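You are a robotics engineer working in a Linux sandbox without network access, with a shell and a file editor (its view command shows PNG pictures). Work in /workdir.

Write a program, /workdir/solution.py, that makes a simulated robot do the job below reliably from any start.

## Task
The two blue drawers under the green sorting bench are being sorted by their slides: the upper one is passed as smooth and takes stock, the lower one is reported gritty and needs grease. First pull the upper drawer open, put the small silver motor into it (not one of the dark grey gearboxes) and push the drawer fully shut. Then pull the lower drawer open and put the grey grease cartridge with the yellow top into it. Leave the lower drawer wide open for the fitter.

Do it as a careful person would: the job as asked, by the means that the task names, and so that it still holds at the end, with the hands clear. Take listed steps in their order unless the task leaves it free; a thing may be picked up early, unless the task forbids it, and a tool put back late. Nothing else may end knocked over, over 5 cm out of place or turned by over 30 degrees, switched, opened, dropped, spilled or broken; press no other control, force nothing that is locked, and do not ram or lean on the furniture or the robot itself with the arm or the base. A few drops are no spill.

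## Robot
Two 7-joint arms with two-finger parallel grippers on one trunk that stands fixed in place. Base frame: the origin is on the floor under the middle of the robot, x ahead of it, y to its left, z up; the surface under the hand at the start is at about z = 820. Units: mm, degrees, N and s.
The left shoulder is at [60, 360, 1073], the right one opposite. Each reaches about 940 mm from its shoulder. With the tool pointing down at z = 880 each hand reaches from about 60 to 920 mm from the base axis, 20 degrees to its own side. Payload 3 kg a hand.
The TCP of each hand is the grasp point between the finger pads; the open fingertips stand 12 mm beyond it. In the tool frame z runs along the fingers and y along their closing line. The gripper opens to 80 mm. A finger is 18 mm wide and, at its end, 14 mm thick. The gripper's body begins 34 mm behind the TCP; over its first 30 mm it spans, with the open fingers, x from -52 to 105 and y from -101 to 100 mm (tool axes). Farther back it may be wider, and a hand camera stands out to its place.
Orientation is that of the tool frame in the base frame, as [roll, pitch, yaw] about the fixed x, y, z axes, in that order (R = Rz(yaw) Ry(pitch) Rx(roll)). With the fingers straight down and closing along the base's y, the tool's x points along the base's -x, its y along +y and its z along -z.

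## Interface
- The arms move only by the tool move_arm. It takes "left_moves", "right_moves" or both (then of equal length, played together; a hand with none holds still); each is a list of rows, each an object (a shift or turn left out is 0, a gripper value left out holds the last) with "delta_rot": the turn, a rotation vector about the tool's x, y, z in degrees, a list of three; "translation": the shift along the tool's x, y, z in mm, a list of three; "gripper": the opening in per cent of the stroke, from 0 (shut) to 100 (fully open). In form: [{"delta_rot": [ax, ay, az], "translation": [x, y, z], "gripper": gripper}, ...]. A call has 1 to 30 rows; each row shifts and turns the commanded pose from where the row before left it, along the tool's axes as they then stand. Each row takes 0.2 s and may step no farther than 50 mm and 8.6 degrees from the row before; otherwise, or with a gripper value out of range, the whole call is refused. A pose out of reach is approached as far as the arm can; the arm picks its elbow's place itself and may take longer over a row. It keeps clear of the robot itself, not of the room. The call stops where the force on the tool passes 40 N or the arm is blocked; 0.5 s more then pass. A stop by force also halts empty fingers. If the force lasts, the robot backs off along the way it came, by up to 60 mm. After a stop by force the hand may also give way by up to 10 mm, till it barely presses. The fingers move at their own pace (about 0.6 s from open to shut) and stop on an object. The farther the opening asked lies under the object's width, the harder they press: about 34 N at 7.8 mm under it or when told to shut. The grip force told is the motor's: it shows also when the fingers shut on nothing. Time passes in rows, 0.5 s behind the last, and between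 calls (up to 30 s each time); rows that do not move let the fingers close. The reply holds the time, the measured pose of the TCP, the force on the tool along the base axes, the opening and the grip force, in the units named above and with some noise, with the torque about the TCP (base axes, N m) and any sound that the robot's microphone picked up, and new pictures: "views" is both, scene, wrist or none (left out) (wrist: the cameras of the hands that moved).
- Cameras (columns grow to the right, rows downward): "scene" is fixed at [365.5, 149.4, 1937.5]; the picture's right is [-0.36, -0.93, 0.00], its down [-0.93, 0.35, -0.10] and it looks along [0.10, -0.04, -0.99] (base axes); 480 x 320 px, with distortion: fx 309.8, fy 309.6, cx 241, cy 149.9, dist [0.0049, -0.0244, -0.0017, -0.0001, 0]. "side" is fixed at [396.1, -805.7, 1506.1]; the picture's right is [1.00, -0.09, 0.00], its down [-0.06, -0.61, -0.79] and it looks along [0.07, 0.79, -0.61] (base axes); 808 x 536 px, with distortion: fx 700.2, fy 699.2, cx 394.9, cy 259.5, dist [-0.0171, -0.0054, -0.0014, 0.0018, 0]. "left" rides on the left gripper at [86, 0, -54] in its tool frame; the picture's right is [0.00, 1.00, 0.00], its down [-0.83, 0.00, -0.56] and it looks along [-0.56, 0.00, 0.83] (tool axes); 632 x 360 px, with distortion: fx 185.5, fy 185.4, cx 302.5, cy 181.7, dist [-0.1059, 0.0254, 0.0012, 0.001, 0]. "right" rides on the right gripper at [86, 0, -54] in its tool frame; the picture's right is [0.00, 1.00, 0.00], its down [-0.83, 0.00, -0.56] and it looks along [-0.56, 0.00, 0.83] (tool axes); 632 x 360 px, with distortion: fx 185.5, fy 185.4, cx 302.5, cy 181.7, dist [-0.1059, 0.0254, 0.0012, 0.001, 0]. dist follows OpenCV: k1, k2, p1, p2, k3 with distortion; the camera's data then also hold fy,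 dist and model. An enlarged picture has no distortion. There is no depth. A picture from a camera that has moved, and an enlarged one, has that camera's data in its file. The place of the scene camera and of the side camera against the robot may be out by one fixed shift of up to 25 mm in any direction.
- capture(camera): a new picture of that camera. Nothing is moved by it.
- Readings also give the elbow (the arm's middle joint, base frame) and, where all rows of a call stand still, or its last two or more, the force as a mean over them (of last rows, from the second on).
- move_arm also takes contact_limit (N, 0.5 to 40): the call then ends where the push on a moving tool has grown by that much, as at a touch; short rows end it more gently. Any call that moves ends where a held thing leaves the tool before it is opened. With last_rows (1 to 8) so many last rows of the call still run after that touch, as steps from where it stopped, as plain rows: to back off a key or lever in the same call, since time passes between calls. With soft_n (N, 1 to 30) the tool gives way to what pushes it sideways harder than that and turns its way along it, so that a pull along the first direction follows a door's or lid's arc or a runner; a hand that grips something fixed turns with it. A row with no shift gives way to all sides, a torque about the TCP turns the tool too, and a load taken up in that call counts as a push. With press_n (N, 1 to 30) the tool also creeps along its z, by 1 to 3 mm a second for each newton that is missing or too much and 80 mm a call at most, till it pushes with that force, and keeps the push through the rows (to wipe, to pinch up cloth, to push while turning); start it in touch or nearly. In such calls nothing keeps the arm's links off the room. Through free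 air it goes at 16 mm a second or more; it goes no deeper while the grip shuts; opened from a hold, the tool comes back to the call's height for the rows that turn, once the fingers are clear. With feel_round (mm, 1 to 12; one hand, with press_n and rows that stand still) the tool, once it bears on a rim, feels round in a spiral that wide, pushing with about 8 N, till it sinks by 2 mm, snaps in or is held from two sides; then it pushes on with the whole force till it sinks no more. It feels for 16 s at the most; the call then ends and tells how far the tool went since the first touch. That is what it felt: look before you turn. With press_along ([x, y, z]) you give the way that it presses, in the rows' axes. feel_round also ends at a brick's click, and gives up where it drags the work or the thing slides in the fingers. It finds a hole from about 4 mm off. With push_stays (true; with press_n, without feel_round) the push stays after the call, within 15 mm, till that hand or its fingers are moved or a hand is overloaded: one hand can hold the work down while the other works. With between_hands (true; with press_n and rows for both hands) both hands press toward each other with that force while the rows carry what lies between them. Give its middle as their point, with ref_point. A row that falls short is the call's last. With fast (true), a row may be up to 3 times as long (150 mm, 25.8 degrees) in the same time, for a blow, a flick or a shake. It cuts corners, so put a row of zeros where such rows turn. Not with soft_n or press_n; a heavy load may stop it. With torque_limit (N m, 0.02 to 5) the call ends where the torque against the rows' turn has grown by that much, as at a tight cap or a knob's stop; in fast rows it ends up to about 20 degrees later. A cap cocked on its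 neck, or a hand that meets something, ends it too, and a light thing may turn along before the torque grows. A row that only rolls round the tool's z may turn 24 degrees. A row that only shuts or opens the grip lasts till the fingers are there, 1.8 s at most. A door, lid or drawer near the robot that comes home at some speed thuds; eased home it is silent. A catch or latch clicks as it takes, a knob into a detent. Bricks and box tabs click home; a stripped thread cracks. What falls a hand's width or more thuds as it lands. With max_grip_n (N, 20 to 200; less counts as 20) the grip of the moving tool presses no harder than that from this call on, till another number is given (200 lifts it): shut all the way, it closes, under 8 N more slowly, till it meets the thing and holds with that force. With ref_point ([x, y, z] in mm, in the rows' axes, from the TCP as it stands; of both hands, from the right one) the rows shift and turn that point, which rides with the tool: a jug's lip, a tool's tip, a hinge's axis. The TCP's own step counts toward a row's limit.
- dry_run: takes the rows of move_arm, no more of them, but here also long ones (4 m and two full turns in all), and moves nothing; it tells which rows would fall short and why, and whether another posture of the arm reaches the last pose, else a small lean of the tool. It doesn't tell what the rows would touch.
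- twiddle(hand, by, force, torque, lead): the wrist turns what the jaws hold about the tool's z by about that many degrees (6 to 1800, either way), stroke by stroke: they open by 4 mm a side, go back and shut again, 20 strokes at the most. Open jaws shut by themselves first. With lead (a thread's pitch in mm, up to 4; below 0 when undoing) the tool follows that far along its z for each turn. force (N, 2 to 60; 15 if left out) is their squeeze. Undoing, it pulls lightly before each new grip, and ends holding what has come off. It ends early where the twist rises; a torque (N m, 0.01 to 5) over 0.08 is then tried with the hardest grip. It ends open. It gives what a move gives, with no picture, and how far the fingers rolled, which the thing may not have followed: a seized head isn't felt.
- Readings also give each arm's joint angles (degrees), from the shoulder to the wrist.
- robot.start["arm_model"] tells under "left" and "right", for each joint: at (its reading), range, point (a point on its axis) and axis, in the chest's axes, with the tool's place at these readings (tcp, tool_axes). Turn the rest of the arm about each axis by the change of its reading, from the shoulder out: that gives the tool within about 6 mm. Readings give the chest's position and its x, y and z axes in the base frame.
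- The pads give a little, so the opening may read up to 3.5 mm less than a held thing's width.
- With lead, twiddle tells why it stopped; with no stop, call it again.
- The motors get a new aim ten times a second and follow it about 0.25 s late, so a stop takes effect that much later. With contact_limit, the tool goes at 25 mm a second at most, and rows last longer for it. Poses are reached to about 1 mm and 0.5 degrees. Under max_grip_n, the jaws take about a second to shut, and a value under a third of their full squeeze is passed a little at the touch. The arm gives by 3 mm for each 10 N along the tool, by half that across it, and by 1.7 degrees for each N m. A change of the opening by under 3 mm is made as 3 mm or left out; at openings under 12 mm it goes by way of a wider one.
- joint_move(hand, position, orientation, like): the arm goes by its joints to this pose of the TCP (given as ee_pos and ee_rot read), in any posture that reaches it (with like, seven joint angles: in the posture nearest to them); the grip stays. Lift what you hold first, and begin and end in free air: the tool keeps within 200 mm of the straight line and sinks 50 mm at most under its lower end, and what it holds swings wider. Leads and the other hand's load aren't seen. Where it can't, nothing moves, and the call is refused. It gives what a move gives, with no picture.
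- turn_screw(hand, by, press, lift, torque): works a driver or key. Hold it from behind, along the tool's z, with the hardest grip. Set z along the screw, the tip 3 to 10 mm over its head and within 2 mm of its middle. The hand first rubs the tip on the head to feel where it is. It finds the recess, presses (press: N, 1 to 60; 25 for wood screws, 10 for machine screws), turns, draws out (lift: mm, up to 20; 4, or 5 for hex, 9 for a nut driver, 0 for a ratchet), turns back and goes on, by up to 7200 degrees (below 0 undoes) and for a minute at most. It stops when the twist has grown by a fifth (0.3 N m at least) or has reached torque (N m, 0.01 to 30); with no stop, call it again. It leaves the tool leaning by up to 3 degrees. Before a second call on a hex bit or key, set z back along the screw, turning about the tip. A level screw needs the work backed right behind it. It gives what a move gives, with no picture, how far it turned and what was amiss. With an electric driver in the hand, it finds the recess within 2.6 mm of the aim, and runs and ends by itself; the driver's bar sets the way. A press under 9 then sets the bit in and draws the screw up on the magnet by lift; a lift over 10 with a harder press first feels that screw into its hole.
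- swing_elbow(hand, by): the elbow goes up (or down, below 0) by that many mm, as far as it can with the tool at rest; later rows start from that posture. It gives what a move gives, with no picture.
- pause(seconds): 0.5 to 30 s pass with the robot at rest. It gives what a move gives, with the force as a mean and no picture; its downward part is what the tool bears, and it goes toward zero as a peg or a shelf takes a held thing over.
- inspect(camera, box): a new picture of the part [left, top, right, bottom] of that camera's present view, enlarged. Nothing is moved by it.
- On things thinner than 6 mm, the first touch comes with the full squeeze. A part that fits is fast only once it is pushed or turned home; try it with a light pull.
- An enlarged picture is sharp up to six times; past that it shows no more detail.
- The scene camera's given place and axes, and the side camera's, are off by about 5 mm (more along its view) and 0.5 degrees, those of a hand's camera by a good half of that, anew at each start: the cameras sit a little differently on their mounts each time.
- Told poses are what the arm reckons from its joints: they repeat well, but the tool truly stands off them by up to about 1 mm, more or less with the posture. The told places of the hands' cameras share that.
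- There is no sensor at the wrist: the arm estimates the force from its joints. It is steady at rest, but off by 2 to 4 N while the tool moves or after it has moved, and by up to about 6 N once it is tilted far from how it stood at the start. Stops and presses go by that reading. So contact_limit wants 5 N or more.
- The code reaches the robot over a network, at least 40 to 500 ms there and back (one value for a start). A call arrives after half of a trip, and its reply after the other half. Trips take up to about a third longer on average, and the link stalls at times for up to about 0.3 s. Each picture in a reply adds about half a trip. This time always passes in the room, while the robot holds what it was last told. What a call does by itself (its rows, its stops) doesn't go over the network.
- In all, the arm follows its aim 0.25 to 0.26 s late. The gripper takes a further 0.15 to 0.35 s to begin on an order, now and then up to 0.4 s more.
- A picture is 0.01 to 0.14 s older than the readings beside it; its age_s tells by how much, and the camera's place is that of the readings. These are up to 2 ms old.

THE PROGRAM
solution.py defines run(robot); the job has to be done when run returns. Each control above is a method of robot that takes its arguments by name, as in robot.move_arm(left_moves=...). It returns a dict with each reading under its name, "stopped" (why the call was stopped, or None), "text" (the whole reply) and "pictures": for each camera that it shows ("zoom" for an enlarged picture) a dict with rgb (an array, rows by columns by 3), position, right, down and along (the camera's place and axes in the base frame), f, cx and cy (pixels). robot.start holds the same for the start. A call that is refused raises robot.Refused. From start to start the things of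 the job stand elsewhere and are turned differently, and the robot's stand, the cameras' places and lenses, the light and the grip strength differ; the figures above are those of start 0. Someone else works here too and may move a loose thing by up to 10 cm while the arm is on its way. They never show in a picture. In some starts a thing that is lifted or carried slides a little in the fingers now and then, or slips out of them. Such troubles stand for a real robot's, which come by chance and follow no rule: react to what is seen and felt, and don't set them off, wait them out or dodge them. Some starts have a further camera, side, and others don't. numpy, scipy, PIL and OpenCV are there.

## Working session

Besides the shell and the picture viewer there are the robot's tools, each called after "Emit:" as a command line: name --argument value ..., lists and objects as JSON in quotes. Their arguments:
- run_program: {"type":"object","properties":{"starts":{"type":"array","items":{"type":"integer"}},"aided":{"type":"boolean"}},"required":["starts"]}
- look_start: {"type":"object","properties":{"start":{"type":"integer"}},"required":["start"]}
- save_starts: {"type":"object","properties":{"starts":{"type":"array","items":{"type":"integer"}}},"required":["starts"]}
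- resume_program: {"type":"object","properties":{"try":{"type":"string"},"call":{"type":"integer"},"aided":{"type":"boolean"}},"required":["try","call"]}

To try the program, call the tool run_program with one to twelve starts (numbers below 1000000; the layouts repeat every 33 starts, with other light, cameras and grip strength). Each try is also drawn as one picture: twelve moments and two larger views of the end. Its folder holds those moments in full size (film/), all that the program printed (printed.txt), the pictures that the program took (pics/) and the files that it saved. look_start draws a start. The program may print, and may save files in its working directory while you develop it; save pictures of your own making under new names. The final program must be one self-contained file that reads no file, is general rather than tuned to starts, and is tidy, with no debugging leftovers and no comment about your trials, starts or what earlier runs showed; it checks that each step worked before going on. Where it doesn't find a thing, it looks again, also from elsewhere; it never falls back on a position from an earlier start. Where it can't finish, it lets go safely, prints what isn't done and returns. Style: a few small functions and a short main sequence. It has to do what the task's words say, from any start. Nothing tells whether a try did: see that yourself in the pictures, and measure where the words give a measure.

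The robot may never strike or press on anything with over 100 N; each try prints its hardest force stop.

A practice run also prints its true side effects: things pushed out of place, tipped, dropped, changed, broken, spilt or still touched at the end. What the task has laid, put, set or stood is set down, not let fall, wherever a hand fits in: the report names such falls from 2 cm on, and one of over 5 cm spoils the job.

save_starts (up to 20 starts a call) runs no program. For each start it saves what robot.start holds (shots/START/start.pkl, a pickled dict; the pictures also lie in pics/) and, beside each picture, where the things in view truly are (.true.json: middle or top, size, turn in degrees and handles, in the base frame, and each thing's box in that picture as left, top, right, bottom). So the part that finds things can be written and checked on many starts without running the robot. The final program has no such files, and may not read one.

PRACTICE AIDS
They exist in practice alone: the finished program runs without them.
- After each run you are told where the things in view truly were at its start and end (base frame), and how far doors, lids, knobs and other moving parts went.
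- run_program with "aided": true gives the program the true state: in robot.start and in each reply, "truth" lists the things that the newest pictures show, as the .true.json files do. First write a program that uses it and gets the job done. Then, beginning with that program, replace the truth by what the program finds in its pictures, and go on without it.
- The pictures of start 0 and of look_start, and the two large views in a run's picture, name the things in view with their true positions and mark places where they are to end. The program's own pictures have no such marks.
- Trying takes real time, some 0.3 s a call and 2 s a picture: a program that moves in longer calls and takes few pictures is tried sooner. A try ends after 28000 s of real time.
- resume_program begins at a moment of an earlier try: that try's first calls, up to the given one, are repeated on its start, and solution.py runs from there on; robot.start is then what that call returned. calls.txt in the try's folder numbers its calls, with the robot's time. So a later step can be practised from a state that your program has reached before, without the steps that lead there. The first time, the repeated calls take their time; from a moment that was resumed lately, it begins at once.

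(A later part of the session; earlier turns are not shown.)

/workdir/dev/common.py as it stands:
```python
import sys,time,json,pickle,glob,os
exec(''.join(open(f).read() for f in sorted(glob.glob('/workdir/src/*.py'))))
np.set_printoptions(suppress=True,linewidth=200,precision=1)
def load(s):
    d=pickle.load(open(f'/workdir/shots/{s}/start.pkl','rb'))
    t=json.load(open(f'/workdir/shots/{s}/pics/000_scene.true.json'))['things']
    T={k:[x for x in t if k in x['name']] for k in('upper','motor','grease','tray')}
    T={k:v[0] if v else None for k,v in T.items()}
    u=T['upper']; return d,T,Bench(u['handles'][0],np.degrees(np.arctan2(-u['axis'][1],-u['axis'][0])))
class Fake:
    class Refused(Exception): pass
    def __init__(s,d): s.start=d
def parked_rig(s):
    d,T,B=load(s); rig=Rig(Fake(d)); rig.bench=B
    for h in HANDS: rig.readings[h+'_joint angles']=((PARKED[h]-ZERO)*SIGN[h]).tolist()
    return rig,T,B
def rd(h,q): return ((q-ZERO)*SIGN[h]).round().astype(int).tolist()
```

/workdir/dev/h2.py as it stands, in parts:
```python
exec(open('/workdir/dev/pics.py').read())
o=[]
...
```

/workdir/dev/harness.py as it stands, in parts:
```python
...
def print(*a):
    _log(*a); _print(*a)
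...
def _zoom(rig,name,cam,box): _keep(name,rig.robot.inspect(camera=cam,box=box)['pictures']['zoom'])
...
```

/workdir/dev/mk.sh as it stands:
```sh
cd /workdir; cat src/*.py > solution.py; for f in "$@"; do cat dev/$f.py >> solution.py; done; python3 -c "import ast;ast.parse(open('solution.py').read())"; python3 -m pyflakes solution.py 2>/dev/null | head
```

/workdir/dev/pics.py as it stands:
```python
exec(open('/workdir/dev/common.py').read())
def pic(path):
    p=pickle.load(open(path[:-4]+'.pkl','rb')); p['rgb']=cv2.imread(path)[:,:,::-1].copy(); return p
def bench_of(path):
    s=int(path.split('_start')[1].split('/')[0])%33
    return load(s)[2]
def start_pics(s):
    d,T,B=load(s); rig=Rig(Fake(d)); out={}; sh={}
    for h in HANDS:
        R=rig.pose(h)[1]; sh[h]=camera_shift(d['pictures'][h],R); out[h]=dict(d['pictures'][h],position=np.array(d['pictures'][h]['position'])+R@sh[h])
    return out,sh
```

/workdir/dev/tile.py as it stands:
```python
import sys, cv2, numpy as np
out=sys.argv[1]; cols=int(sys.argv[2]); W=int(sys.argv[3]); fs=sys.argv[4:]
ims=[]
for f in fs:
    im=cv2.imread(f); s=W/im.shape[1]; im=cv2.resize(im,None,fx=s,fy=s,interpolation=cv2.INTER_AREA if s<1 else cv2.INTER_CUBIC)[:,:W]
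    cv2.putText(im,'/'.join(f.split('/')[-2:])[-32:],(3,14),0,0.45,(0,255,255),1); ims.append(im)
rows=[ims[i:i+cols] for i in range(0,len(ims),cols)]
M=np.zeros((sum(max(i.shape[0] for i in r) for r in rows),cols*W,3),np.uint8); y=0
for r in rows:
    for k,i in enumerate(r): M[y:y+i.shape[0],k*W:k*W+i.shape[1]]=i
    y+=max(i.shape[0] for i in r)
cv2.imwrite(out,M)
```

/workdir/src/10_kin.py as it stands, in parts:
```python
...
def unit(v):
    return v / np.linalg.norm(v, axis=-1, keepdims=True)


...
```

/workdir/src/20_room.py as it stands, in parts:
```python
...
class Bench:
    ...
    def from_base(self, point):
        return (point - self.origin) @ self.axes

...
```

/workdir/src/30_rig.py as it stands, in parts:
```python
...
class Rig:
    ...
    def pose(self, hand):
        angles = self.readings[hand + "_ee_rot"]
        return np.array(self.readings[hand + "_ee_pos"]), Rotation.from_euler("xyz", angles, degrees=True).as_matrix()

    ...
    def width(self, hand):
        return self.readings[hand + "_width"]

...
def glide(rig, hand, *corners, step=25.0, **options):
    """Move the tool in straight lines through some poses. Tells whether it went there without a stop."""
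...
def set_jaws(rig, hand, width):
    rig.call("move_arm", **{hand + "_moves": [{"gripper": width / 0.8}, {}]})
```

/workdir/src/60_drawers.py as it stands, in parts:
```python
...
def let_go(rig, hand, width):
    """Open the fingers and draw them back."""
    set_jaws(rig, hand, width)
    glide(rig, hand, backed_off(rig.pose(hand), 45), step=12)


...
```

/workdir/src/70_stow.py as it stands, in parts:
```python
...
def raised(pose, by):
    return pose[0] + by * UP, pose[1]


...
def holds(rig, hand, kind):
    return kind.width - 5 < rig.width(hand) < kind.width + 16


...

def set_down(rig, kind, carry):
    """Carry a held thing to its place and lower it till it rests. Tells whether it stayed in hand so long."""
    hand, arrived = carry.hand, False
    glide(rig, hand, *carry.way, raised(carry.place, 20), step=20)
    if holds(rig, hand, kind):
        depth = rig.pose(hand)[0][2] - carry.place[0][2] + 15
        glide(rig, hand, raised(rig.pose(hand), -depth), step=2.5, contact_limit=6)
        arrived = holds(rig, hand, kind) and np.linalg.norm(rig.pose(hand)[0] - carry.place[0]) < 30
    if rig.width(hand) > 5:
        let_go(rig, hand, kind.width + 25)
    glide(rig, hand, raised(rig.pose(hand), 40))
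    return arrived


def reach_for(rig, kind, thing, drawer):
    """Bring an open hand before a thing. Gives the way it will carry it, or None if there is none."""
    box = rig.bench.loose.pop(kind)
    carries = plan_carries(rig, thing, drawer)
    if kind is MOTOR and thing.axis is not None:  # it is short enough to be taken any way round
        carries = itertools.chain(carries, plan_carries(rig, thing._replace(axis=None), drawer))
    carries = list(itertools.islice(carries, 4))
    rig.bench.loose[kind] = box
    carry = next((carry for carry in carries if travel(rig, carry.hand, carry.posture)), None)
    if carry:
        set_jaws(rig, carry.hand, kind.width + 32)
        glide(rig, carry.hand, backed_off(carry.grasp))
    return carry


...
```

```bash
cd /workdir && sed -n '1,3p;190,200p' runs/011_start2/calls.txt | cut -c1-260; ls runs/011_start2/pics | head -8; ls runs/011_start2/pics | wc -l; cat runs/011_start2/pics/$(ls runs/011_start2/pics | grep -v true | grep zoom.json | head -1) | head -c 500; df -h /workdir | tail -1
```

```text
1 2.7 s joint_move
2 4.8 s joint_move
3 7.0 s joint_move
190 432.3 s move_arm
191 434.0 s move_arm
192 435.3 s move_arm
193 438.0 s joint_move
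194 440.7 s joint_move
195 442.5 s joint_move
196 444.5 s joint_move
197 447.1 s joint_move
198 448.9 s joint_move
199 449.4 s capture
200 449.9 s inspect
000_left.json
000_left.png
000_right.json
000_right.png
000_scene.json
000_scene.png
000_side.json
000_side.png
68
{"position": [761.3, -12.6, 1224.8], "right": [0.2924, -0.9563, -0.0024], "down": [-0.9184, -0.2816, 0.2777], "along": [-0.2662, -0.0789, -0.9607], "f": 320.2, "cx": 319.3, "cy": 282.1, "age_s": 0.026}/dev/vda        252G  2.2G   79G   3% /
```

```bash
cd /workdir && sh dev/mk.sh && wc -l solution.py && awk 'length>120' solution.py | head -5
```

```text
1021 solution.py
```

Emit:
run_program --starts '[45,46,47,48,49,50,51,52,53,54]' --aided false

```text
start 45: the program ran to its end; ended at 301 s after 146 calls; force stops 0; side effects: none; picture: runs/012_start45/film.png
truly, at the start (base frame, mm): sorting bench upper drawer middle [786.0, 263.0, 680.0], slid to 0.0 (shut 0.0, open 416.0); pinion motor middle [894.0, 143.0, 841.0], turned -37.0 degrees; sorting bench second drawer middle [786.0, 263.0, 547.0], slid to 0.0 (shut 0.0, open 416.0); grease cartridge middle [733.0, 374.0, 865.0], turned 65.0 degrees; brass pulley middle [473.0, 530.0, 831.0], turned 58.0 degrees; brass pulley middle [445.0, 555.0, 831.0], turned -39.0 degrees; brass pulley middle [504.0, 561.0, 831.0], turned -90.0 degrees; parts bin middle [460.0, 573.0, 855.0], turned -45.0 degrees; brass pulley middle [476.0, 589.0, 831.0], turned -172.0 degrees; brass pulley middle [414.0, 585.0, 831.0], turned -66.0 degrees; brass pulley middle [535.0, 590.0, 831.0], turned 97.0 degrees; brass pulley middle [446.0, 615.0, 831.0], turned 134.0 degrees; brass pulley middle [508.0, 619.0, 831.0], turned 153.0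 degrees; brass pulley middle [478.0, 649.0, 831.0], turned -69.0 degrees
truly, at the end (base frame, mm): sorting bench upper drawer middle [786.0, 263.0, 680.0], slid to 0.0 (shut 0.0, open 416.0); pinion motor middle [610.0, 295.0, 659.0], turned 54.0 degrees; sorting bench second drawer middle [502.0, -21.0, 547.0], slid to 401.3 (shut 0.0, open 416.0); grease cartridge middle [499.0, -29.0, 532.0], turned -48.0 degrees; sorting bench second drawer floor top [558.0, 34.0, 514.0], turned -45.0 degrees
truly, parts that move: sorting bench upper drawer slides from 0 (shut) to 416 (open) mm: 0 at the start, 0 to 335.4 on the way, 0 at the end; sorting bench second drawer slides from 0 (shut) to 416 (open) mm: 0 at the start, 0 to 401.3 on the way, 401.3 at the end

start 46: the program ran to its end; ended at 256 s after 128 calls; force stops 0; side effects: none; picture: runs/012_start46/film.png
truly, at the start (base frame, mm): sorting bench upper drawer middle [786.0, 263.0, 680.0], slid to 0.0 (shut 0.0, open 416.0); pinion motor middle [837.0, 52.0, 841.0], turned -129.0 degrees; sorting bench second drawer middle [786.0, 263.0, 547.0], slid to 0.0 (shut 0.0, open 416.0); grease cartridge middle [498.0, 266.0, 865.0], turned 72.0 degrees; brass pulley middle [473.0, 530.0, 831.0], turned 58.0 degrees; brass pulley middle [445.0, 555.0, 831.0], turned -39.0 degrees; brass pulley middle [384.0, 554.0, 831.0], turned -112.0 degrees; parts bin middle [460.0, 573.0, 855.0], turned -45.0 degrees; brass pulley middle [414.0, 585.0, 831.0], turned -66.0 degrees; brass pulley middle [476.0, 590.0, 831.0], turned -172.0 degrees
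truly, at the end (base frame, mm): sorting bench upper drawer middle [786.0, 263.0, 680.0], slid to 0.0 (shut 0.0, open 416.0); pinion motor middle [757.0, 234.0, 665.0], turned -146.0 degrees; sorting bench second drawer middle [499.0, -24.0, 547.0], slid to 406.0 (shut 0.0, open 416.0); grease cartridge middle [496.0, -29.0, 559.0], turned 36.0 degrees; sorting bench second drawer floor top [554.0, 31.0, 514.0], turned -45.0 degrees
truly, parts that move: sorting bench upper drawer slides from 0 (shut) to 416 (open) mm: 0 at the start, 0 to 335.7 on the way, 0 at the end; sorting bench second drawer slides from 0 (shut) to 416 (open) mm: 0 at the start, 0 to 406 on the way, 406 at the end

start 47: the program ran to its end; ended at 343 s after 172 calls; force stops 0; side effects: none; picture: runs/012_start47/film.png
truly, at the start (base frame, mm): sorting bench upper drawer middle [786.0, 334.0, 680.0], slid to 0.0 (shut 0.0, open 416.0); pinion motor middle [953.0, 175.0, 841.0], turned -55.0 degrees; sorting bench second drawer middle [786.0, 334.0, 547.0], slid to 0.0 (shut 0.0, open 416.0); grease cartridge middle [686.0, 417.0, 865.0], turned -176.0 degrees; brass pulley middle [439.0, 568.0, 831.0], turned 138.0 degrees; brass pulley middle [473.0, 601.0, 831.0], turned 58.0 degrees; brass pulley middle [504.0, 632.0, 831.0], turned -90.0 degrees; brass pulley middle [413.0, 599.0, 831.0], turned 52.0 degrees; parts bin middle [460.0, 643.0, 855.0], turned -45.0 degrees; brass pulley middle [445.0, 626.0, 831.0], turned -39.0 degrees; brass pulley middle [535.0, 661.0, 831.0], turned 97.0 degrees; brass pulley middle [476.0, 660.0, 831.0], turned -172.0 degrees; brass pulley middle [384.0, 624.0, 831.0], turned -112.0 degrees; brass pulley middle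 [508.0, 690.0, 831.0], turned 153.0 degrees; brass pulley middle [414.0, 656.0, 831.0], turned -66.0 degrees; brass pulley middle [446.0, 686.0, 831.0], turned 134.0 degrees
truly, at the end (base frame, mm): sorting bench upper drawer middle [786.0, 334.0, 680.0], slid to -0.0 (shut 0.0, open 416.0); pinion motor middle [751.0, 311.0, 659.0], turned -126.0 degrees; sorting bench second drawer middle [501.0, 49.0, 547.0], slid to 403.1 (shut 0.0, open 416.0); grease cartridge middle [494.0, 48.0, 532.0], turned 82.0 degrees; sorting bench second drawer floor top [556.0, 104.0, 514.0], turned -45.0 degrees
truly, parts that move: sorting bench upper drawer slides from 0 (shut) to 416 (open) mm: 0 at the start, 0 to 332.6 on the way, -0 at the end; sorting bench second drawer slides from 0 (shut) to 416 (open) mm: 0 at the start, 0 to 403.1 on the way, 403.1 at the end

start 48: the program ran to its end; ended at 243 s after 123 calls; force stops 0; side effects: none; picture: runs/012_start48/film.png
truly, at the start (base frame, mm): sorting bench upper drawer middle [716.0, 192.0, 680.0], slid to 0.0 (shut 0.0, open 416.0); pinion motor middle [835.0, 130.0, 841.0], turned 165.0 degrees; sorting bench second drawer middle [716.0, 192.0, 547.0], slid to 0.0 (shut 0.0, open 416.0); grease cartridge middle [687.0, 218.0, 865.0], turned 172.0 degrees; parts tray middle [855.0, 148.0, 828.0], turned -45.0 degrees
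truly, at the end (base frame, mm): sorting bench upper drawer middle [716.0, 192.0, 680.0], slid to 0.0 (shut 0.0, open 416.0); pinion motor middle [689.0, 163.0, 665.0], turned 133.0 degrees; sorting bench second drawer middle [429.0, -94.0, 547.0], slid to 404.6 (shut 0.0, open 416.0); grease cartridge middle [429.0, -101.0, 559.0], turned 134.0 degrees; sorting bench second drawer floor top [485.0, -39.0, 514.0], turned -45.0 degrees
truly, parts that move: sorting bench upper drawer slides from 0 (shut) to 416 (open) mm: 0 at the start, 0 to 334 on the way, 0 at the end; sorting bench second drawer slides from 0 (shut) to 416 (open) mm: 0 at the start, 0 to 404.6 on the way, 404.6 at the end

start 49: the program ran to its end; ended at 276 s after 147 calls; force stops 0; side effects: none; picture: runs/012_start49/film.png
truly, at the start (base frame, mm): sorting bench upper drawer middle [857.0, 263.0, 680.0], slid to 0.0 (shut 0.0, open 416.0); pinion motor middle [932.0, 237.0, 841.0], turned -148.0 degrees; sorting bench second drawer middle [857.0, 263.0, 547.0], slid to 0.0 (shut 0.0, open 416.0); grease cartridge middle [725.0, 377.0, 865.0], turned -3.0 degrees; brass pulley middle [543.0, 530.0, 831.0], turned 58.0 degrees; brass pulley middle [515.0, 555.0, 831.0], turned -39.0 degrees; brass pulley middle [455.0, 554.0, 831.0], turned -112.0 degrees; parts bin middle [530.0, 573.0, 855.0], turned -45.0 degrees; brass pulley middle [574.0, 561.0, 831.0], turned -90.0 degrees; brass pulley middle [484.0, 585.0, 831.0], turned -66.0 degrees; brass pulley middle [547.0, 590.0, 831.0], turned -172.0 degrees; brass pulley middle [605.0, 590.0, 831.0], turned 97.0 degrees
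truly, at the end (base frame, mm): sorting bench upper drawer middle [857.0, 263.0, 680.0], slid to -0.0 (shut 0.0, open 416.0); pinion motor middle [831.0, 232.0, 665.0], turned -175.0 degrees; sorting bench second drawer middle [571.0, -23.0, 547.0], slid to 404.7 (shut 0.0, open 416.0); grease cartridge middle [572.0, -30.0, 559.0], turned -41.0 degrees; sorting bench second drawer floor top [626.0, 32.0, 514.0], turned -45.0 degrees
truly, parts that move: sorting bench upper drawer slides from 0 (shut) to 416 (open) mm: 0 at the start, 0 to 337.1 on the way, -0 at the end; sorting bench second drawer slides from 0 (shut) to 416 (open) mm: 0 at the start, 0 to 404.7 on the way, 404.7 at the end

start 50: the program ran to its end; ended at 246 s after 131 calls; force stops 0; side effects: none; picture: runs/012_start50/film.png
truly, at the start (base frame, mm): sorting bench upper drawer middle [687.0, -220.0, 680.0], slid to 0.0 (shut 0.0, open 416.0); pinion motor middle [674.0, -533.0, 841.0], turned -32.0 degrees; sorting bench second drawer middle [687.0, -220.0, 547.0], slid to 0.0 (shut 0.0, open 416.0); grease cartridge middle [646.0, -117.0, 865.0], turned -120.0 degrees; parts tray middle [695.0, -412.0, 828.0], turned -135.0 degrees
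truly, at the end (base frame, mm): sorting bench upper drawer middle [687.0, -220.0, 680.0], slid to -0.0 (shut 0.0, open 416.0); pinion motor middle [648.0, -180.0, 665.0], turned 31.0 degrees; sorting bench second drawer middle [402.0, 65.0, 547.0], slid to 403.7 (shut 0.0, open 416.0); grease cartridge middle [399.0, 68.0, 559.0], turned -120.0 degrees; sorting bench second drawer floor top [457.0, 10.0, 514.0], turned -135.0 degrees; tote box middle [767.0, -696.0, 1332.0], turned -137.0 degrees
truly, parts that move: sorting bench upper drawer slides from 0 (shut) to 416 (open) mm: 0 at the start, 0 to 303.1 on the way, -0 at the end; sorting bench second drawer slides from 0 (shut) to 416 (open) mm: 0 at the start, 0 to 403.7 on the way, 403.7 at the end

start 51: the program ran to its end; ended at 196 s after 124 calls; force stops 0; side effects: motor was dropped, not set down; pinion motor was let fall 20 cm into its place; picture: runs/012_start51/film.png
truly, at the start (base frame, mm): sorting bench upper drawer middle [786.0, 404.0, 680.0], slid to 0.0 (shut 0.0, open 416.0); pinion motor middle [941.0, 247.0, 841.0], turned -149.0 degrees; sorting bench second drawer middle [786.0, 404.0, 547.0], slid to 0.0 (shut 0.0, open 416.0); grease cartridge middle [828.0, 571.0, 865.0], turned -118.0 degrees; brass pulley middle [439.0, 639.0, 831.0], turned 138.0 degrees
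truly, at the end (base frame, mm): sorting bench upper drawer middle [550.0, 168.0, 680.0], slid to 334.2 (shut 0.0, open 416.0); pinion motor middle [1056.0, 340.0, 836.0], turned 22.0 degrees; sorting bench upper drawer floor top [605.0, 223.0, 647.0], turned -45.0 degrees; sorting bench second drawer middle [786.0, 404.0, 547.0], slid to 0.0 (shut 0.0, open 416.0); grease cartridge middle [828.0, 571.0, 865.0], turned -118.0 degrees
truly, parts that move: sorting bench upper drawer slides from 0 (shut) to 416 (open) mm: 0 at the start, 0 to 334.2 on the way, 334.2 at the end; sorting bench second drawer slides from 0 (shut) to 416 (open) mm: 0 at the start, 0 to 0 on the way, 0 at the end
Stopped, since the motor is nowhere to be seen. Not done: put the motor into it; shut the upper drawer; open the lower drawer wide; put the grease cartridge into it.

start 52: the program ran to its end; ended at 244 s after 130 calls; force stops 0; side effects: none; picture: runs/012_start52/film.png
truly, at the start (base frame, mm): sorting bench upper drawer middle [716.0, 404.0, 680.0], slid to 0.0 (shut 0.0, open 416.0); pinion motor middle [916.0, 285.0, 841.0], turned 109.0 degrees; sorting bench second drawer middle [716.0, 404.0, 547.0], slid to 0.0 (shut 0.0, open 416.0); grease cartridge middle [566.0, 509.0, 865.0], turned -117.0 degrees; brass pulley middle [342.0, 669.0, 831.0], turned 52.0 degrees; parts bin middle [389.0, 714.0, 855.0], turned -45.0 degrees; brass pulley middle [374.0, 697.0, 831.0], turned -39.0 degrees; brass pulley middle [405.0, 731.0, 831.0], turned -172.0 degrees; brass pulley middle [314.0, 695.0, 831.0], turned -112.0 degrees; brass pulley middle [437.0, 761.0, 831.0], turned 153.0 degrees; brass pulley middle [343.0, 727.0, 831.0],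 turned -66.0 degrees; brass pulley middle [376.0, 757.0, 831.0], turned 134.0 degrees; parts tray middle [863.0, 368.0, 828.0], turned -45.0 degrees
truly, at the end (base frame, mm): sorting bench upper drawer middle [716.0, 404.0, 680.0], slid to 0.0 (shut 0.0, open 416.0); pinion motor middle [685.0, 375.0, 665.0], turned 86.0 degrees; sorting bench second drawer middle [430.0, 119.0, 547.0], slid to 404.0 (shut 0.0, open 416.0); grease cartridge middle [428.0, 115.0, 559.0], turned -166.0 degrees; sorting bench second drawer floor top [485.0, 174.0, 514.0], turned -45.0 degrees
truly, parts that move: sorting bench upper drawer slides from 0 (shut) to 416 (open) mm: 0 at the start, 0 to 333.1 on the way, 0 at the end; sorting bench second drawer slides from 0 (shut) to 416 (open) mm: 0 at the start, 0 to 404 on the way, 404 at the end

start 53: the program ran to its end; ended at 259 s after 121 calls; force stops 0; side effects: none; picture: runs/012_start53/film.png
truly, at the start (base frame, mm): sorting bench upper drawer middle [786.0, 192.0, 680.0], slid to 0.0 (shut 0.0, open 416.0); pinion motor middle [852.0, 124.0, 841.0], turned 47.0 degrees; sorting bench second drawer middle [786.0, 192.0, 547.0], slid to 0.0 (shut 0.0, open 416.0); grease cartridge middle [614.0, 345.0, 865.0], turned 105.0 degrees; brass pulley middle [439.0, 427.0, 831.0], turned 138.0 degrees; brass pulley middle [473.0, 460.0, 831.0], turned 58.0 degrees; brass pulley middle [504.0, 490.0, 831.0], turned -90.0 degrees; parts bin middle [460.0, 502.0, 855.0], turned -45.0 degrees; brass pulley middle [535.0, 520.0, 831.0], turned 97.0 degrees; brass pulley middle [445.0, 485.0, 831.0], turned -39.0 degrees; brass pulley middle [412.0, 457.0, 831.0], turned 52.0 degrees;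 brass pulley middle [476.0, 519.0, 831.0], turned -172.0 degrees; brass pulley middle [508.0, 549.0, 831.0], turned 153.0 degrees; brass pulley middle [384.0, 483.0, 831.0], turned -112.0 degrees; brass pulley middle [414.0, 515.0, 831.0], turned -66.0 degrees; brass pulley middle [446.0, 545.0, 831.0], turned 134.0 degrees
truly, at the end (base frame, mm): sorting bench upper drawer middle [786.0, 192.0, 680.0], slid to 0.0 (shut 0.0, open 416.0); pinion motor middle [757.0, 166.0, 665.0], turned 19.0 degrees; sorting bench second drawer middle [499.0, -95.0, 547.0], slid to 405.7 (shut 0.0, open 416.0); grease cartridge middle [493.0, -97.0, 559.0], turned 60.0 degrees; sorting bench second drawer floor top [555.0, -39.0, 514.0], turned -45.0 degrees
truly, parts that move: sorting bench upper drawer slides from 0 (shut) to 416 (open) mm: 0 at the start, 0 to 337.5 on the way, 0 at the end; sorting bench second drawer slides from 0 (shut) to 416 (open) mm: 0 at the start, 0 to 405.7 on the way, 405.7 at the end

start 54: the program ran to its end; ended at 261 s after 123 calls; force stops 0; side effects: none; picture: runs/012_start54/film.png
truly, at the start (base frame, mm): sorting bench upper drawer middle [716.0, 192.0, 680.0], slid to 0.0 (shut 0.0, open 416.0); pinion motor middle [753.0, 143.0, 841.0], turned -142.0 degrees; sorting bench second drawer middle [716.0, 192.0, 547.0], slid to 0.0 (shut 0.0, open 416.0); grease cartridge middle [443.0, 194.0, 865.0], turned 153.0 degrees; parts tray middle [774.0, 159.0, 828.0], turned -45.0 degrees
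truly, at the end (base frame, mm): sorting bench upper drawer middle [716.0, 192.0, 680.0], slid to -0.0 (shut 0.0, open 416.0); pinion motor middle [685.0, 163.0, 665.0], turned 175.0 degrees; sorting bench second drawer middle [427.0, -96.0, 547.0], slid to 407.6 (shut 0.0, open 416.0); grease cartridge middle [425.0, -98.0, 559.0], turned 126.0 degrees; sorting bench second drawer floor top [483.0, -41.0, 514.0], turned -45.0 degrees
truly, parts that move: sorting bench upper drawer slides from 0 (shut) to 416 (open) mm: 0 at the start, 0 to 333 on the way, -0 at the end; sorting bench second drawer slides from 0 (shut) to 416 (open) mm: 0 at the start, 0 to 407.6 on the way, 407.6 at the end
```

```bash
cd /workdir && cp solution.py dev/solution_v1.py; awk '{printf "%s:%s:%s ", $1,$2,substr($4,1,4)}' runs/012_start51/calls.txt | cut -c1-1500; echo; ls runs/012_start51/pics | grep png | tr '\n' ' '; ls runs/012_start51/film
```

```text
1:2.5:join 2:4.6:join 3:6.7:join 4:7.0:capt 5:7.3:insp 6:11.0:join 7:12.9:join 8:13.2:capt 9:13.5:insp 10:16.9:join 11:18.7:join 12:20.5:join 13:22.3:join 14:24.1:join 15:24.4:capt 16:24.8:insp 17:27.7:join 18:28.0:capt 19:28.3:insp 20:30.6:join 21:32.2:join 22:32.5:capt 23:32.9:insp 24:38.9:join 25:40.7:join 26:42.6:join 27:45.3:join 28:47.2:join 29:49.9:join 30:51.1:join 31:52.7:move 32:53.6:move 33:56.8:move 34:59.1:move 35:65.9:move 36:68.3:move 37:69.8:move 38:71.5:join 39:73.3:join 40:75.3:join 41:77.2:join 42:79.2:join 43:81.2:join 44:81.5:capt 45:81.9:insp 46:84.2:join 47:86.1:join 48:88.1:join 49:90.0:join 50:91.9:join 51:93.9:join 52:94.1:capt 53:94.5:insp 54:99.3:join 55:100.8:move 56:101.8:move 57:102.0:capt 58:102.4:insp 59:104.9:move 60:107.0:move 61:108.8:move 62:114.3:move 63:115.6:move 64:117.9:join 65:119.7:join 66:120.0:capt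 67:120.3:insp 68:122.1:join 69:122.4:capt 70:122.8:insp 71:125.8:join 72:127.7:join 73:129.1:join 74:130.6:move 75:131.6:move 76:131.8:capt 77:132.2:insp 78:134.8:move 79:136.9:move 80:138.5:move 81:141.2:move 82:142.5:move 83:143.6:move 84:145.7:join 85:147.3:join 86:147.6:capt 87:148.0:insp 88:149.9:join 89:150.1:capt 90:150.5:insp 91:153.0:join 92:154.8:join 93:155.0:capt 94:155.4:insp 95:157.8:join 96:159.8:join 97:160.0:capt 98:160.4:insp 99:162.9:join 100:164.8:join 101:165.1:capt 102:165.5:insp 103:167.6:join 104:169.4:join 105:171.2:join 106:173.0:join 107:174.8:join 108:175.1:capt 109:175.4:insp 110:178.1:join 111:178.3:capt 11

000_left.png 000_right.png 000_scene.png 000_side.png 005_left.png 006_zoom.png 010_left.png 011_zoom.png 019_left.png 020_zoom.png 022_left.png 023_zoom.png 027_left.png 028_zoom.png 056_left.png 057_zoom.png 066_left.png 067_zoom.png 072_left.png 073_zoom.png 083_left.png 084_zoom.png 087_left.png 088_zoom.png 095_left.png 096_zoom.png 107_left.png 108_zoom.png 110_left.png 112_zoom.png 115_left.png 116_zoom.png 120_left.png 121_zoom.png 124_left.png 125_zoom.png 132_left.png 133_zoom.png 135_left.png 136_zoom.png 140_left.png 141_zoom.png 143_left.png 144_zoom.png 00_0s.png
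01_13s.png
02_31s.png
03_45s.png
04_66s.png
05_77s.png
06_99s.png
07_114s.png
08_135s.png
09_150s.png
10_179s.png
11_196s.png
```

View /workdir/runs/012_start51/film.png

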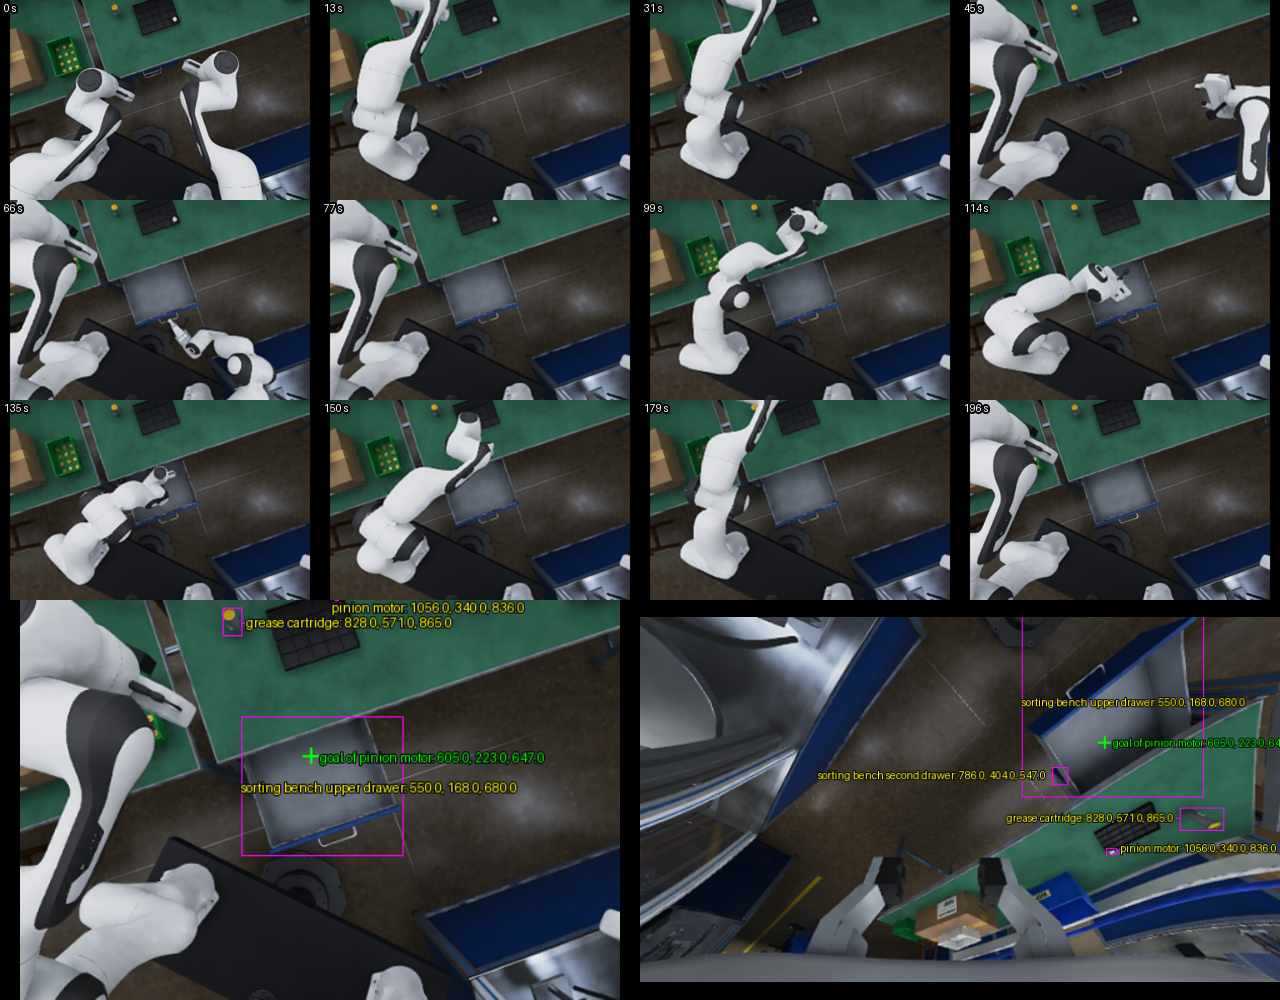

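```bash
cd /workdir/runs/012_start51/pics && python3 /workdir/dev/tile.py /workdir/dev/t.png 3 480 073_zoom.png 084_zoom.png 088_zoom.png 095_left.png 096_zoom.png 107_left.png 110_left.png 115_left.png 120_left.png; cd /workdir; sh dev/mk.sh harness
```

```text
(no output)
```

View /workdir/dev/t.png

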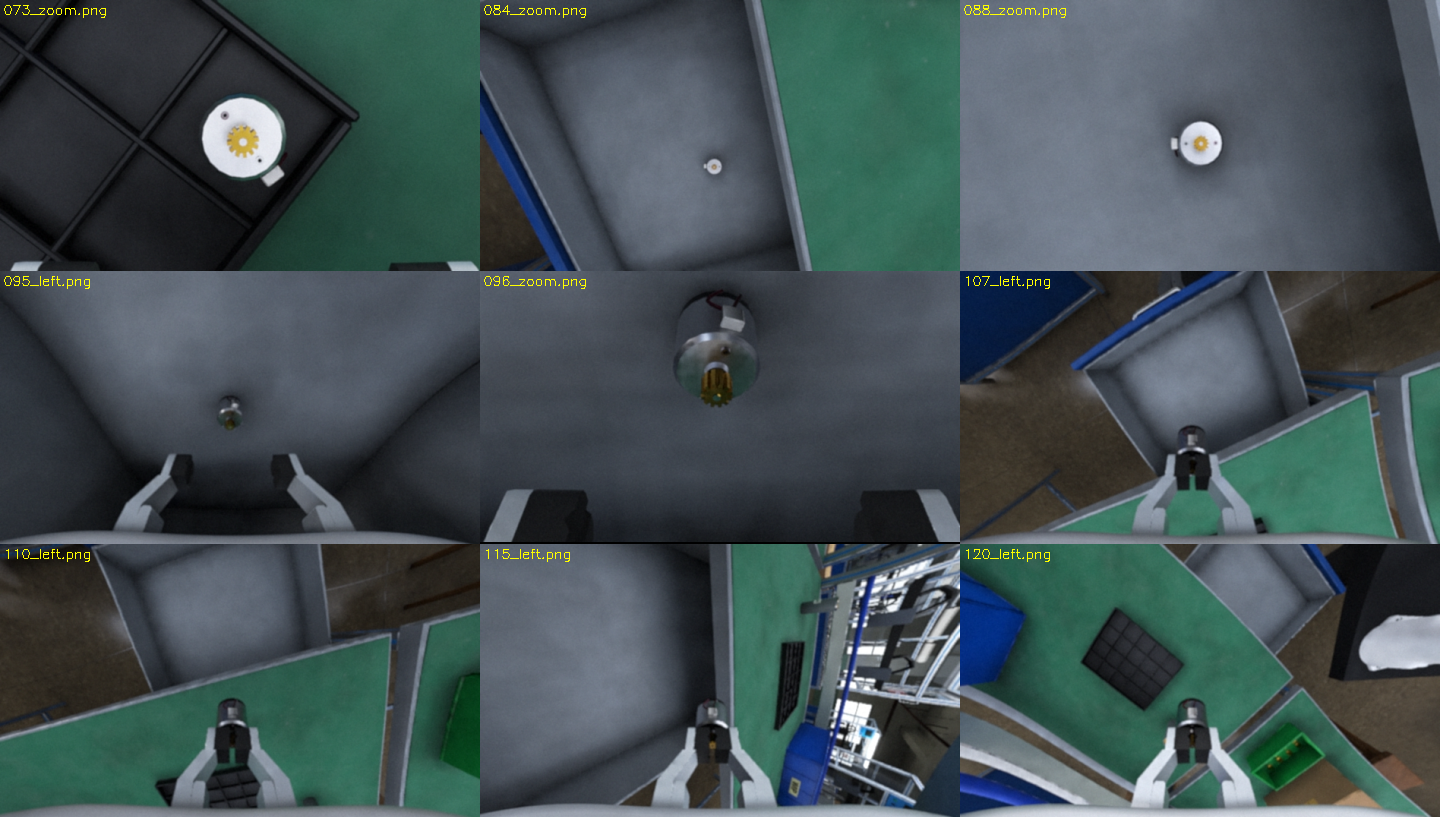

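```bash
cd /workdir && cat > solution.py <<'EOF'
def run(robot):
    robot.pause(seconds=20)
EOF
sed -n '188,193p' runs/011_start2/calls.txt
```

```text
188 427.6 s move_arm
189 430.6 s move_arm
190 432.3 s move_arm
191 434.0 s move_arm
192 435.3 s move_arm
193 438.0 s joint_move
```

Emit:
resume_program --try "011_start2" --call 194

```text
start 2: the program ran to its end; ended at 458 s after 1 calls; force stops 0; side effects: none; picture: runs/013_start2/film.png
truly, at the start (base frame, mm): sorting bench upper drawer middle [842.0, 30.0, 680.0], slid to 0.0 (shut 0.0, open 416.0); pinion motor middle [730.0, -191.0, 841.0], turned 166.0 degrees; sorting bench second drawer middle [842.0, 30.0, 547.0], slid to 0.0 (shut 0.0, open 416.0); grease cartridge middle [885.0, 113.0, 865.0], turned 33.0 degrees; brass pulley middle [765.0, 482.0, 831.0], turned 7.0 degrees; parts tray middle [802.0, -100.0, 828.0], turned -90.0 degrees; brass pulley middle [807.0, 478.0, 831.0], turned -84.0 degrees; parts bin middle [830.0, 480.0, 855.0], turned -90.0 degrees; brass pulley middle [763.0, 520.0, 831.0], turned -157.0 degrees; brass pulley middle [806.0, 521.0, 831.0], turned -111.0 degrees; brass pulley middle [854.0, 480.0, 831.0], turned 143.0 degrees; brass pulley middle [851.0, 520.0, 831.0], turned 89.0 degrees; brass pulley middle [897.0, 479.0, 831.0], turned 108.0 degrees
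truly, at the end (base frame, mm): sorting bench upper drawer middle [842.0, 30.0, 680.0], slid to -0.0 (shut 0.0, open 416.0); pinion motor middle [802.0, 27.0, 665.0], turned -160.0 degrees; sorting bench second drawer middle [438.0, 30.0, 547.0], slid to 404.3 (shut 0.0, open 416.0); grease cartridge middle [432.0, 28.0, 559.0], turned 11.0 degrees; sorting bench second drawer floor top [516.0, 30.0, 514.0], turned -90.0 degrees; parts tray middle [802.0, -100.0, 828.0], turned -90.0 degrees; brass pulley middle [765.0, 482.0, 831.0], turned 7.0 degrees; brass pulley middle [807.0, 478.0, 831.0], turned -84.0 degrees; parts bin middle [830.0, 480.0, 855.0], turned -90.0 degrees; brass pulley middle [763.0, 520.0, 831.0], turned -157.0 degrees; brass pulley middle [854.0, 480.0, 831.0], turned 143.0 degrees; brass pulley middle [806.0, 521.0, 831.0], turned -111.0 degrees; brass pulley middle [897.0, 479.0, 831.0], turned 108.0 degrees
truly, parts that move: sorting bench upper drawer slides from 0 (shut) to 416 (open) mm: 0 at the start, 0 to 336.1 on the way, -0 at the end; sorting bench second drawer slides from 0 (shut) to 416 (open) mm: 0 at the start, 0 to 404.3 on the way, 404.3 at the end
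```

```bash
cd /workdir && python3 - <<'EOF'
s=open('src/70_stow.py').read()
a=s.index('def set_down('); b=s.index('def reach_for(')
s=s[:a]+'''def set_down(rig, kind, carry):
    """Carry a held thing to its place and lower it till it rests. Tells whether it stayed in hand so long."""
    hand = carry.hand
    if not glide(rig, hand, *carry.way, raised(carry.place, 25), step=20):
        set_jaws(rig, hand, 0)
    if rig.width(hand) > 2:  # a thing that has slid may still hang by a thin part
        depth = rig.pose(hand)[0][2] - carry.place[0][2] + 17
        glide(rig, hand, raised(rig.pose(hand), -depth), step=2.5, contact_limit=6)
    arrived = holds(rig, hand, kind) and np.linalg.norm(rig.pose(hand)[0] - carry.place[0]) < 30
    let_go(rig, hand, kind.width + 32)
    glide(rig, hand, raised(rig.pose(hand), 40))
    return arrived


'''+s[b:]
open('src/70_stow.py','w').write(s)
EOF
cat > dev/w1.py <<'EOF'
exec(open('/workdir/dev/pics.py').read())
for s in map(int,sys.argv[2:]):
    B=load(s%33)[2]; o=[]
    for f in sorted(glob.glob(f'runs/{sys.argv[1]}_start{s}/pics/*_zoom.json')):
        p=json.load(open(f)); P=B.from_base(np.array(p['position'])); a=np.array(p['along'])@B.axes
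        p={k:np.array(v) for k,v in p.items()}; ray=(p['along']+p['right']*(320-p['cx'])/p['f']+p['down']*(180-p['cy'])/p['f'])@B.axes
        if p['f']>600 and a[2]<-0.5:
            X=P+unit(ray)*330
            if X[2]>450 and p['f']<1000: o.append(X.round().astype(int).tolist())
    print(s,*[str(x).replace(' ','') for x in o])
EOF
python3 dev/w1.py 012 45 46 47 48 49 50 52 53 54
```

```text
45 [275,116,845] [227,-161,845] [194,-112,672] [-208,151,673] [275,116,844] [-64,14,539] [-174,-2,540]
46 [26,211,845] [122,-188,845] [79,-107,685] [-144,4,674] [33,211,845] [-178,2,540]
47 [216,130,844] [240,-226,844] [254,-247,667] [76,-104,844] [-144,8,674] [219,133,845] [-102,-34,539] [-178,6,539]
48 [226,43,845] [270,-134,845] [221,-56,686] [-151,-7,673] [226,43,844] [-184,-3,540]
49 [223,180,844] [271,-75,845] [253,-47,668] [-144,-5,674] [217,178,844] [-176,-5,540]
50 [126,46,846] [441,-233,846] [335,-294,709] [-130,1,672] [128,42,845] [-178,-3,541]
52 [200,183,844] [288,-228,844] [253,-188,672] [-144,2,674] [200,182,845] [73,247,761] [-178,1,540]
53 [227,232,845] [227,-104,845] [169,-26,687] [-149,7,674] [227,231,845] [-178,7,540]
54 [36,197,844] [219,-64,845] [168,41,704] [-146,4,673] [35,197,845] [-12,323,756] [-181,4,540]
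```

```bash
cd /workdir && sh dev/mk.sh && wc -l solution.py && cat src/70_stow.py && cat src/90_main.py
```

```text
1021 solution.py

# ---------------------------------------------------------------- putting things away

def raised(pose, by):
    return pose[0] + by * UP, pose[1]


def still_there(rig, hand, kind, thing):
    """Whether a standing thing is where it was seen, now that the hand is close to it."""
    if thing.axis is not None:
        return True
    top = np.array([*thing.grip[:2], thing.base + kind.height - 3])
    floor = BENCH_Z if thing.base >= BENCH_Z else thing.base
    spot = yellow_spot(close_up(rig, hand, top, 35), rig.bench, top, 15, floor, 4 if kind is MOTOR else 14)
    return spot is not None and np.linalg.norm(spot - top) < 7


def holds(rig, hand, kind):
    return kind.width - 5 < rig.width(hand) < kind.width + 16


def pick_up(rig, kind, carry):
    """Close the fingers on a thing. If they don't get it, they let go and draw back."""
    hand = carry.hand
    if glide(rig, hand, backed_off(carry.grasp, 20), step=10, contact_limit=8):
        glide(rig, hand, carry.grasp, step=3, contact_limit=8)
    if np.linalg.norm(rig.pose(hand)[0] - carry.grasp[0]) < 5:
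        set_jaws(rig, hand, 0)
        if holds(rig, hand, kind):
            return True
    let_go(rig, hand, kind.width + 30)
    return False


def set_down(rig, kind, carry):
    """Carry a held thing to its place and lower it till it rests. Tells whether it stayed in hand so long."""
    hand = carry.hand
    if not glide(rig, hand, *carry.way, raised(carry.place, 25), step=20):
        set_jaws(rig, hand, 0)
    if rig.width(hand) > 2:  # a thing that has slid may still hang by a thin part
        depth = rig.pose(hand)[0][2] - carry.place[0][2] + 17
        glide(rig, hand, raised(rig.pose(hand), -depth), step=2.5, contact_limit=6)
    arrived = holds(rig, hand, kind) and np.linalg.norm(rig.pose(hand)[0] - carry.place[0]) < 30
    let_go(rig, hand, kind.width + 32)
    glide(rig, hand, raised(rig.pose(hand), 40))
    return arrived


def reach_for(rig, kind, thing, drawer):
    """Bring an open hand before a thing. Gives the way it will carry it, or None if there is none."""
    box = rig.bench.loose.pop(kind)
    carries = plan_carries(rig, thing, drawer)
    if kind is MOTOR and thing.axis is not None:  # it is short enough to be taken any way round
        carries = itertools.chain(carries, plan_carries(rig, thing._replace(axis=None), drawer))
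    carries = list(itertools.islice(carries, 4))
    rig.bench.loose[kind] = box
    carry = next((carry for carry in carries if travel(rig, carry.hand, carry.posture)), None)
    if carry:
        set_jaws(rig, carry.hand, kind.width + 32)
        glide(rig, carry.hand, backed_off(carry.grasp))
    return carry


def stow(rig, kind, drawer):
    """Put a thing into an open drawer. If it gets away or falls, find it again and set it down anew."""
    bench, rests = rig.bench, False
    for _ in range(12):
        thing = search(rig, kind)
        inside = thing.base < BENCH_Z
        carry = None if inside and rests else reach_for(rig, kind, thing, drawer)
        if carry is None and inside:
            del bench.loose[kind]
            return
        if carry is None:
            raise Stuck(f"the {kind.name} is out of reach")
        if still_there(rig, carry.hand, kind, thing) and pick_up(rig, kind, carry):
            rests = set_down(rig, kind, carry)
            over = bench.from_base(rig.pose(carry.hand)[0])
            bench.loose[kind] = box_on(over, BENCH_Z if over[0] > EDGE else HANDLE_Z[drawer] + FLOOR, 0, 0)
    raise Stuck(f"the {kind.name} keeps getting away")


# ---------------------------------------------------------------- the job

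def withdraw(rig):
    """Open whatever fingers are still shut, and park both arms."""
    for hand in HANDS:
        if rig.width(hand) < 38:
            let_go(rig, hand, 60)
    for hand in HANDS:
        swing(rig, hand, PARKED[hand])


def run(robot):
    rig = Rig(robot)
    steps = [("find the drawers", survey),
             ("find the grease cartridge", search, CARTRIDGE),
             ("open the upper drawer", open_drawer, UPPER, 340, 45),
             ("put the motor into it", stow, MOTOR, UPPER),
             ("shut the upper drawer", shut_drawer, UPPER),
             ("open the lower drawer wide", open_drawer, LOWER, 410, 25),
             ("put the grease cartridge into it", stow, CARTRIDGE, LOWER)]
    for k, (_, step, *arguments) in enumerate(steps):
        try:
            step(rig, *arguments)
        except (Stuck, robot.Refused) as trouble:
            print(f"Stopped, since {trouble}. Not done: {'; '.join(name for name, *_ in steps[k:])}.")
            break
    if rig.bench:
        withdraw(rig)
```

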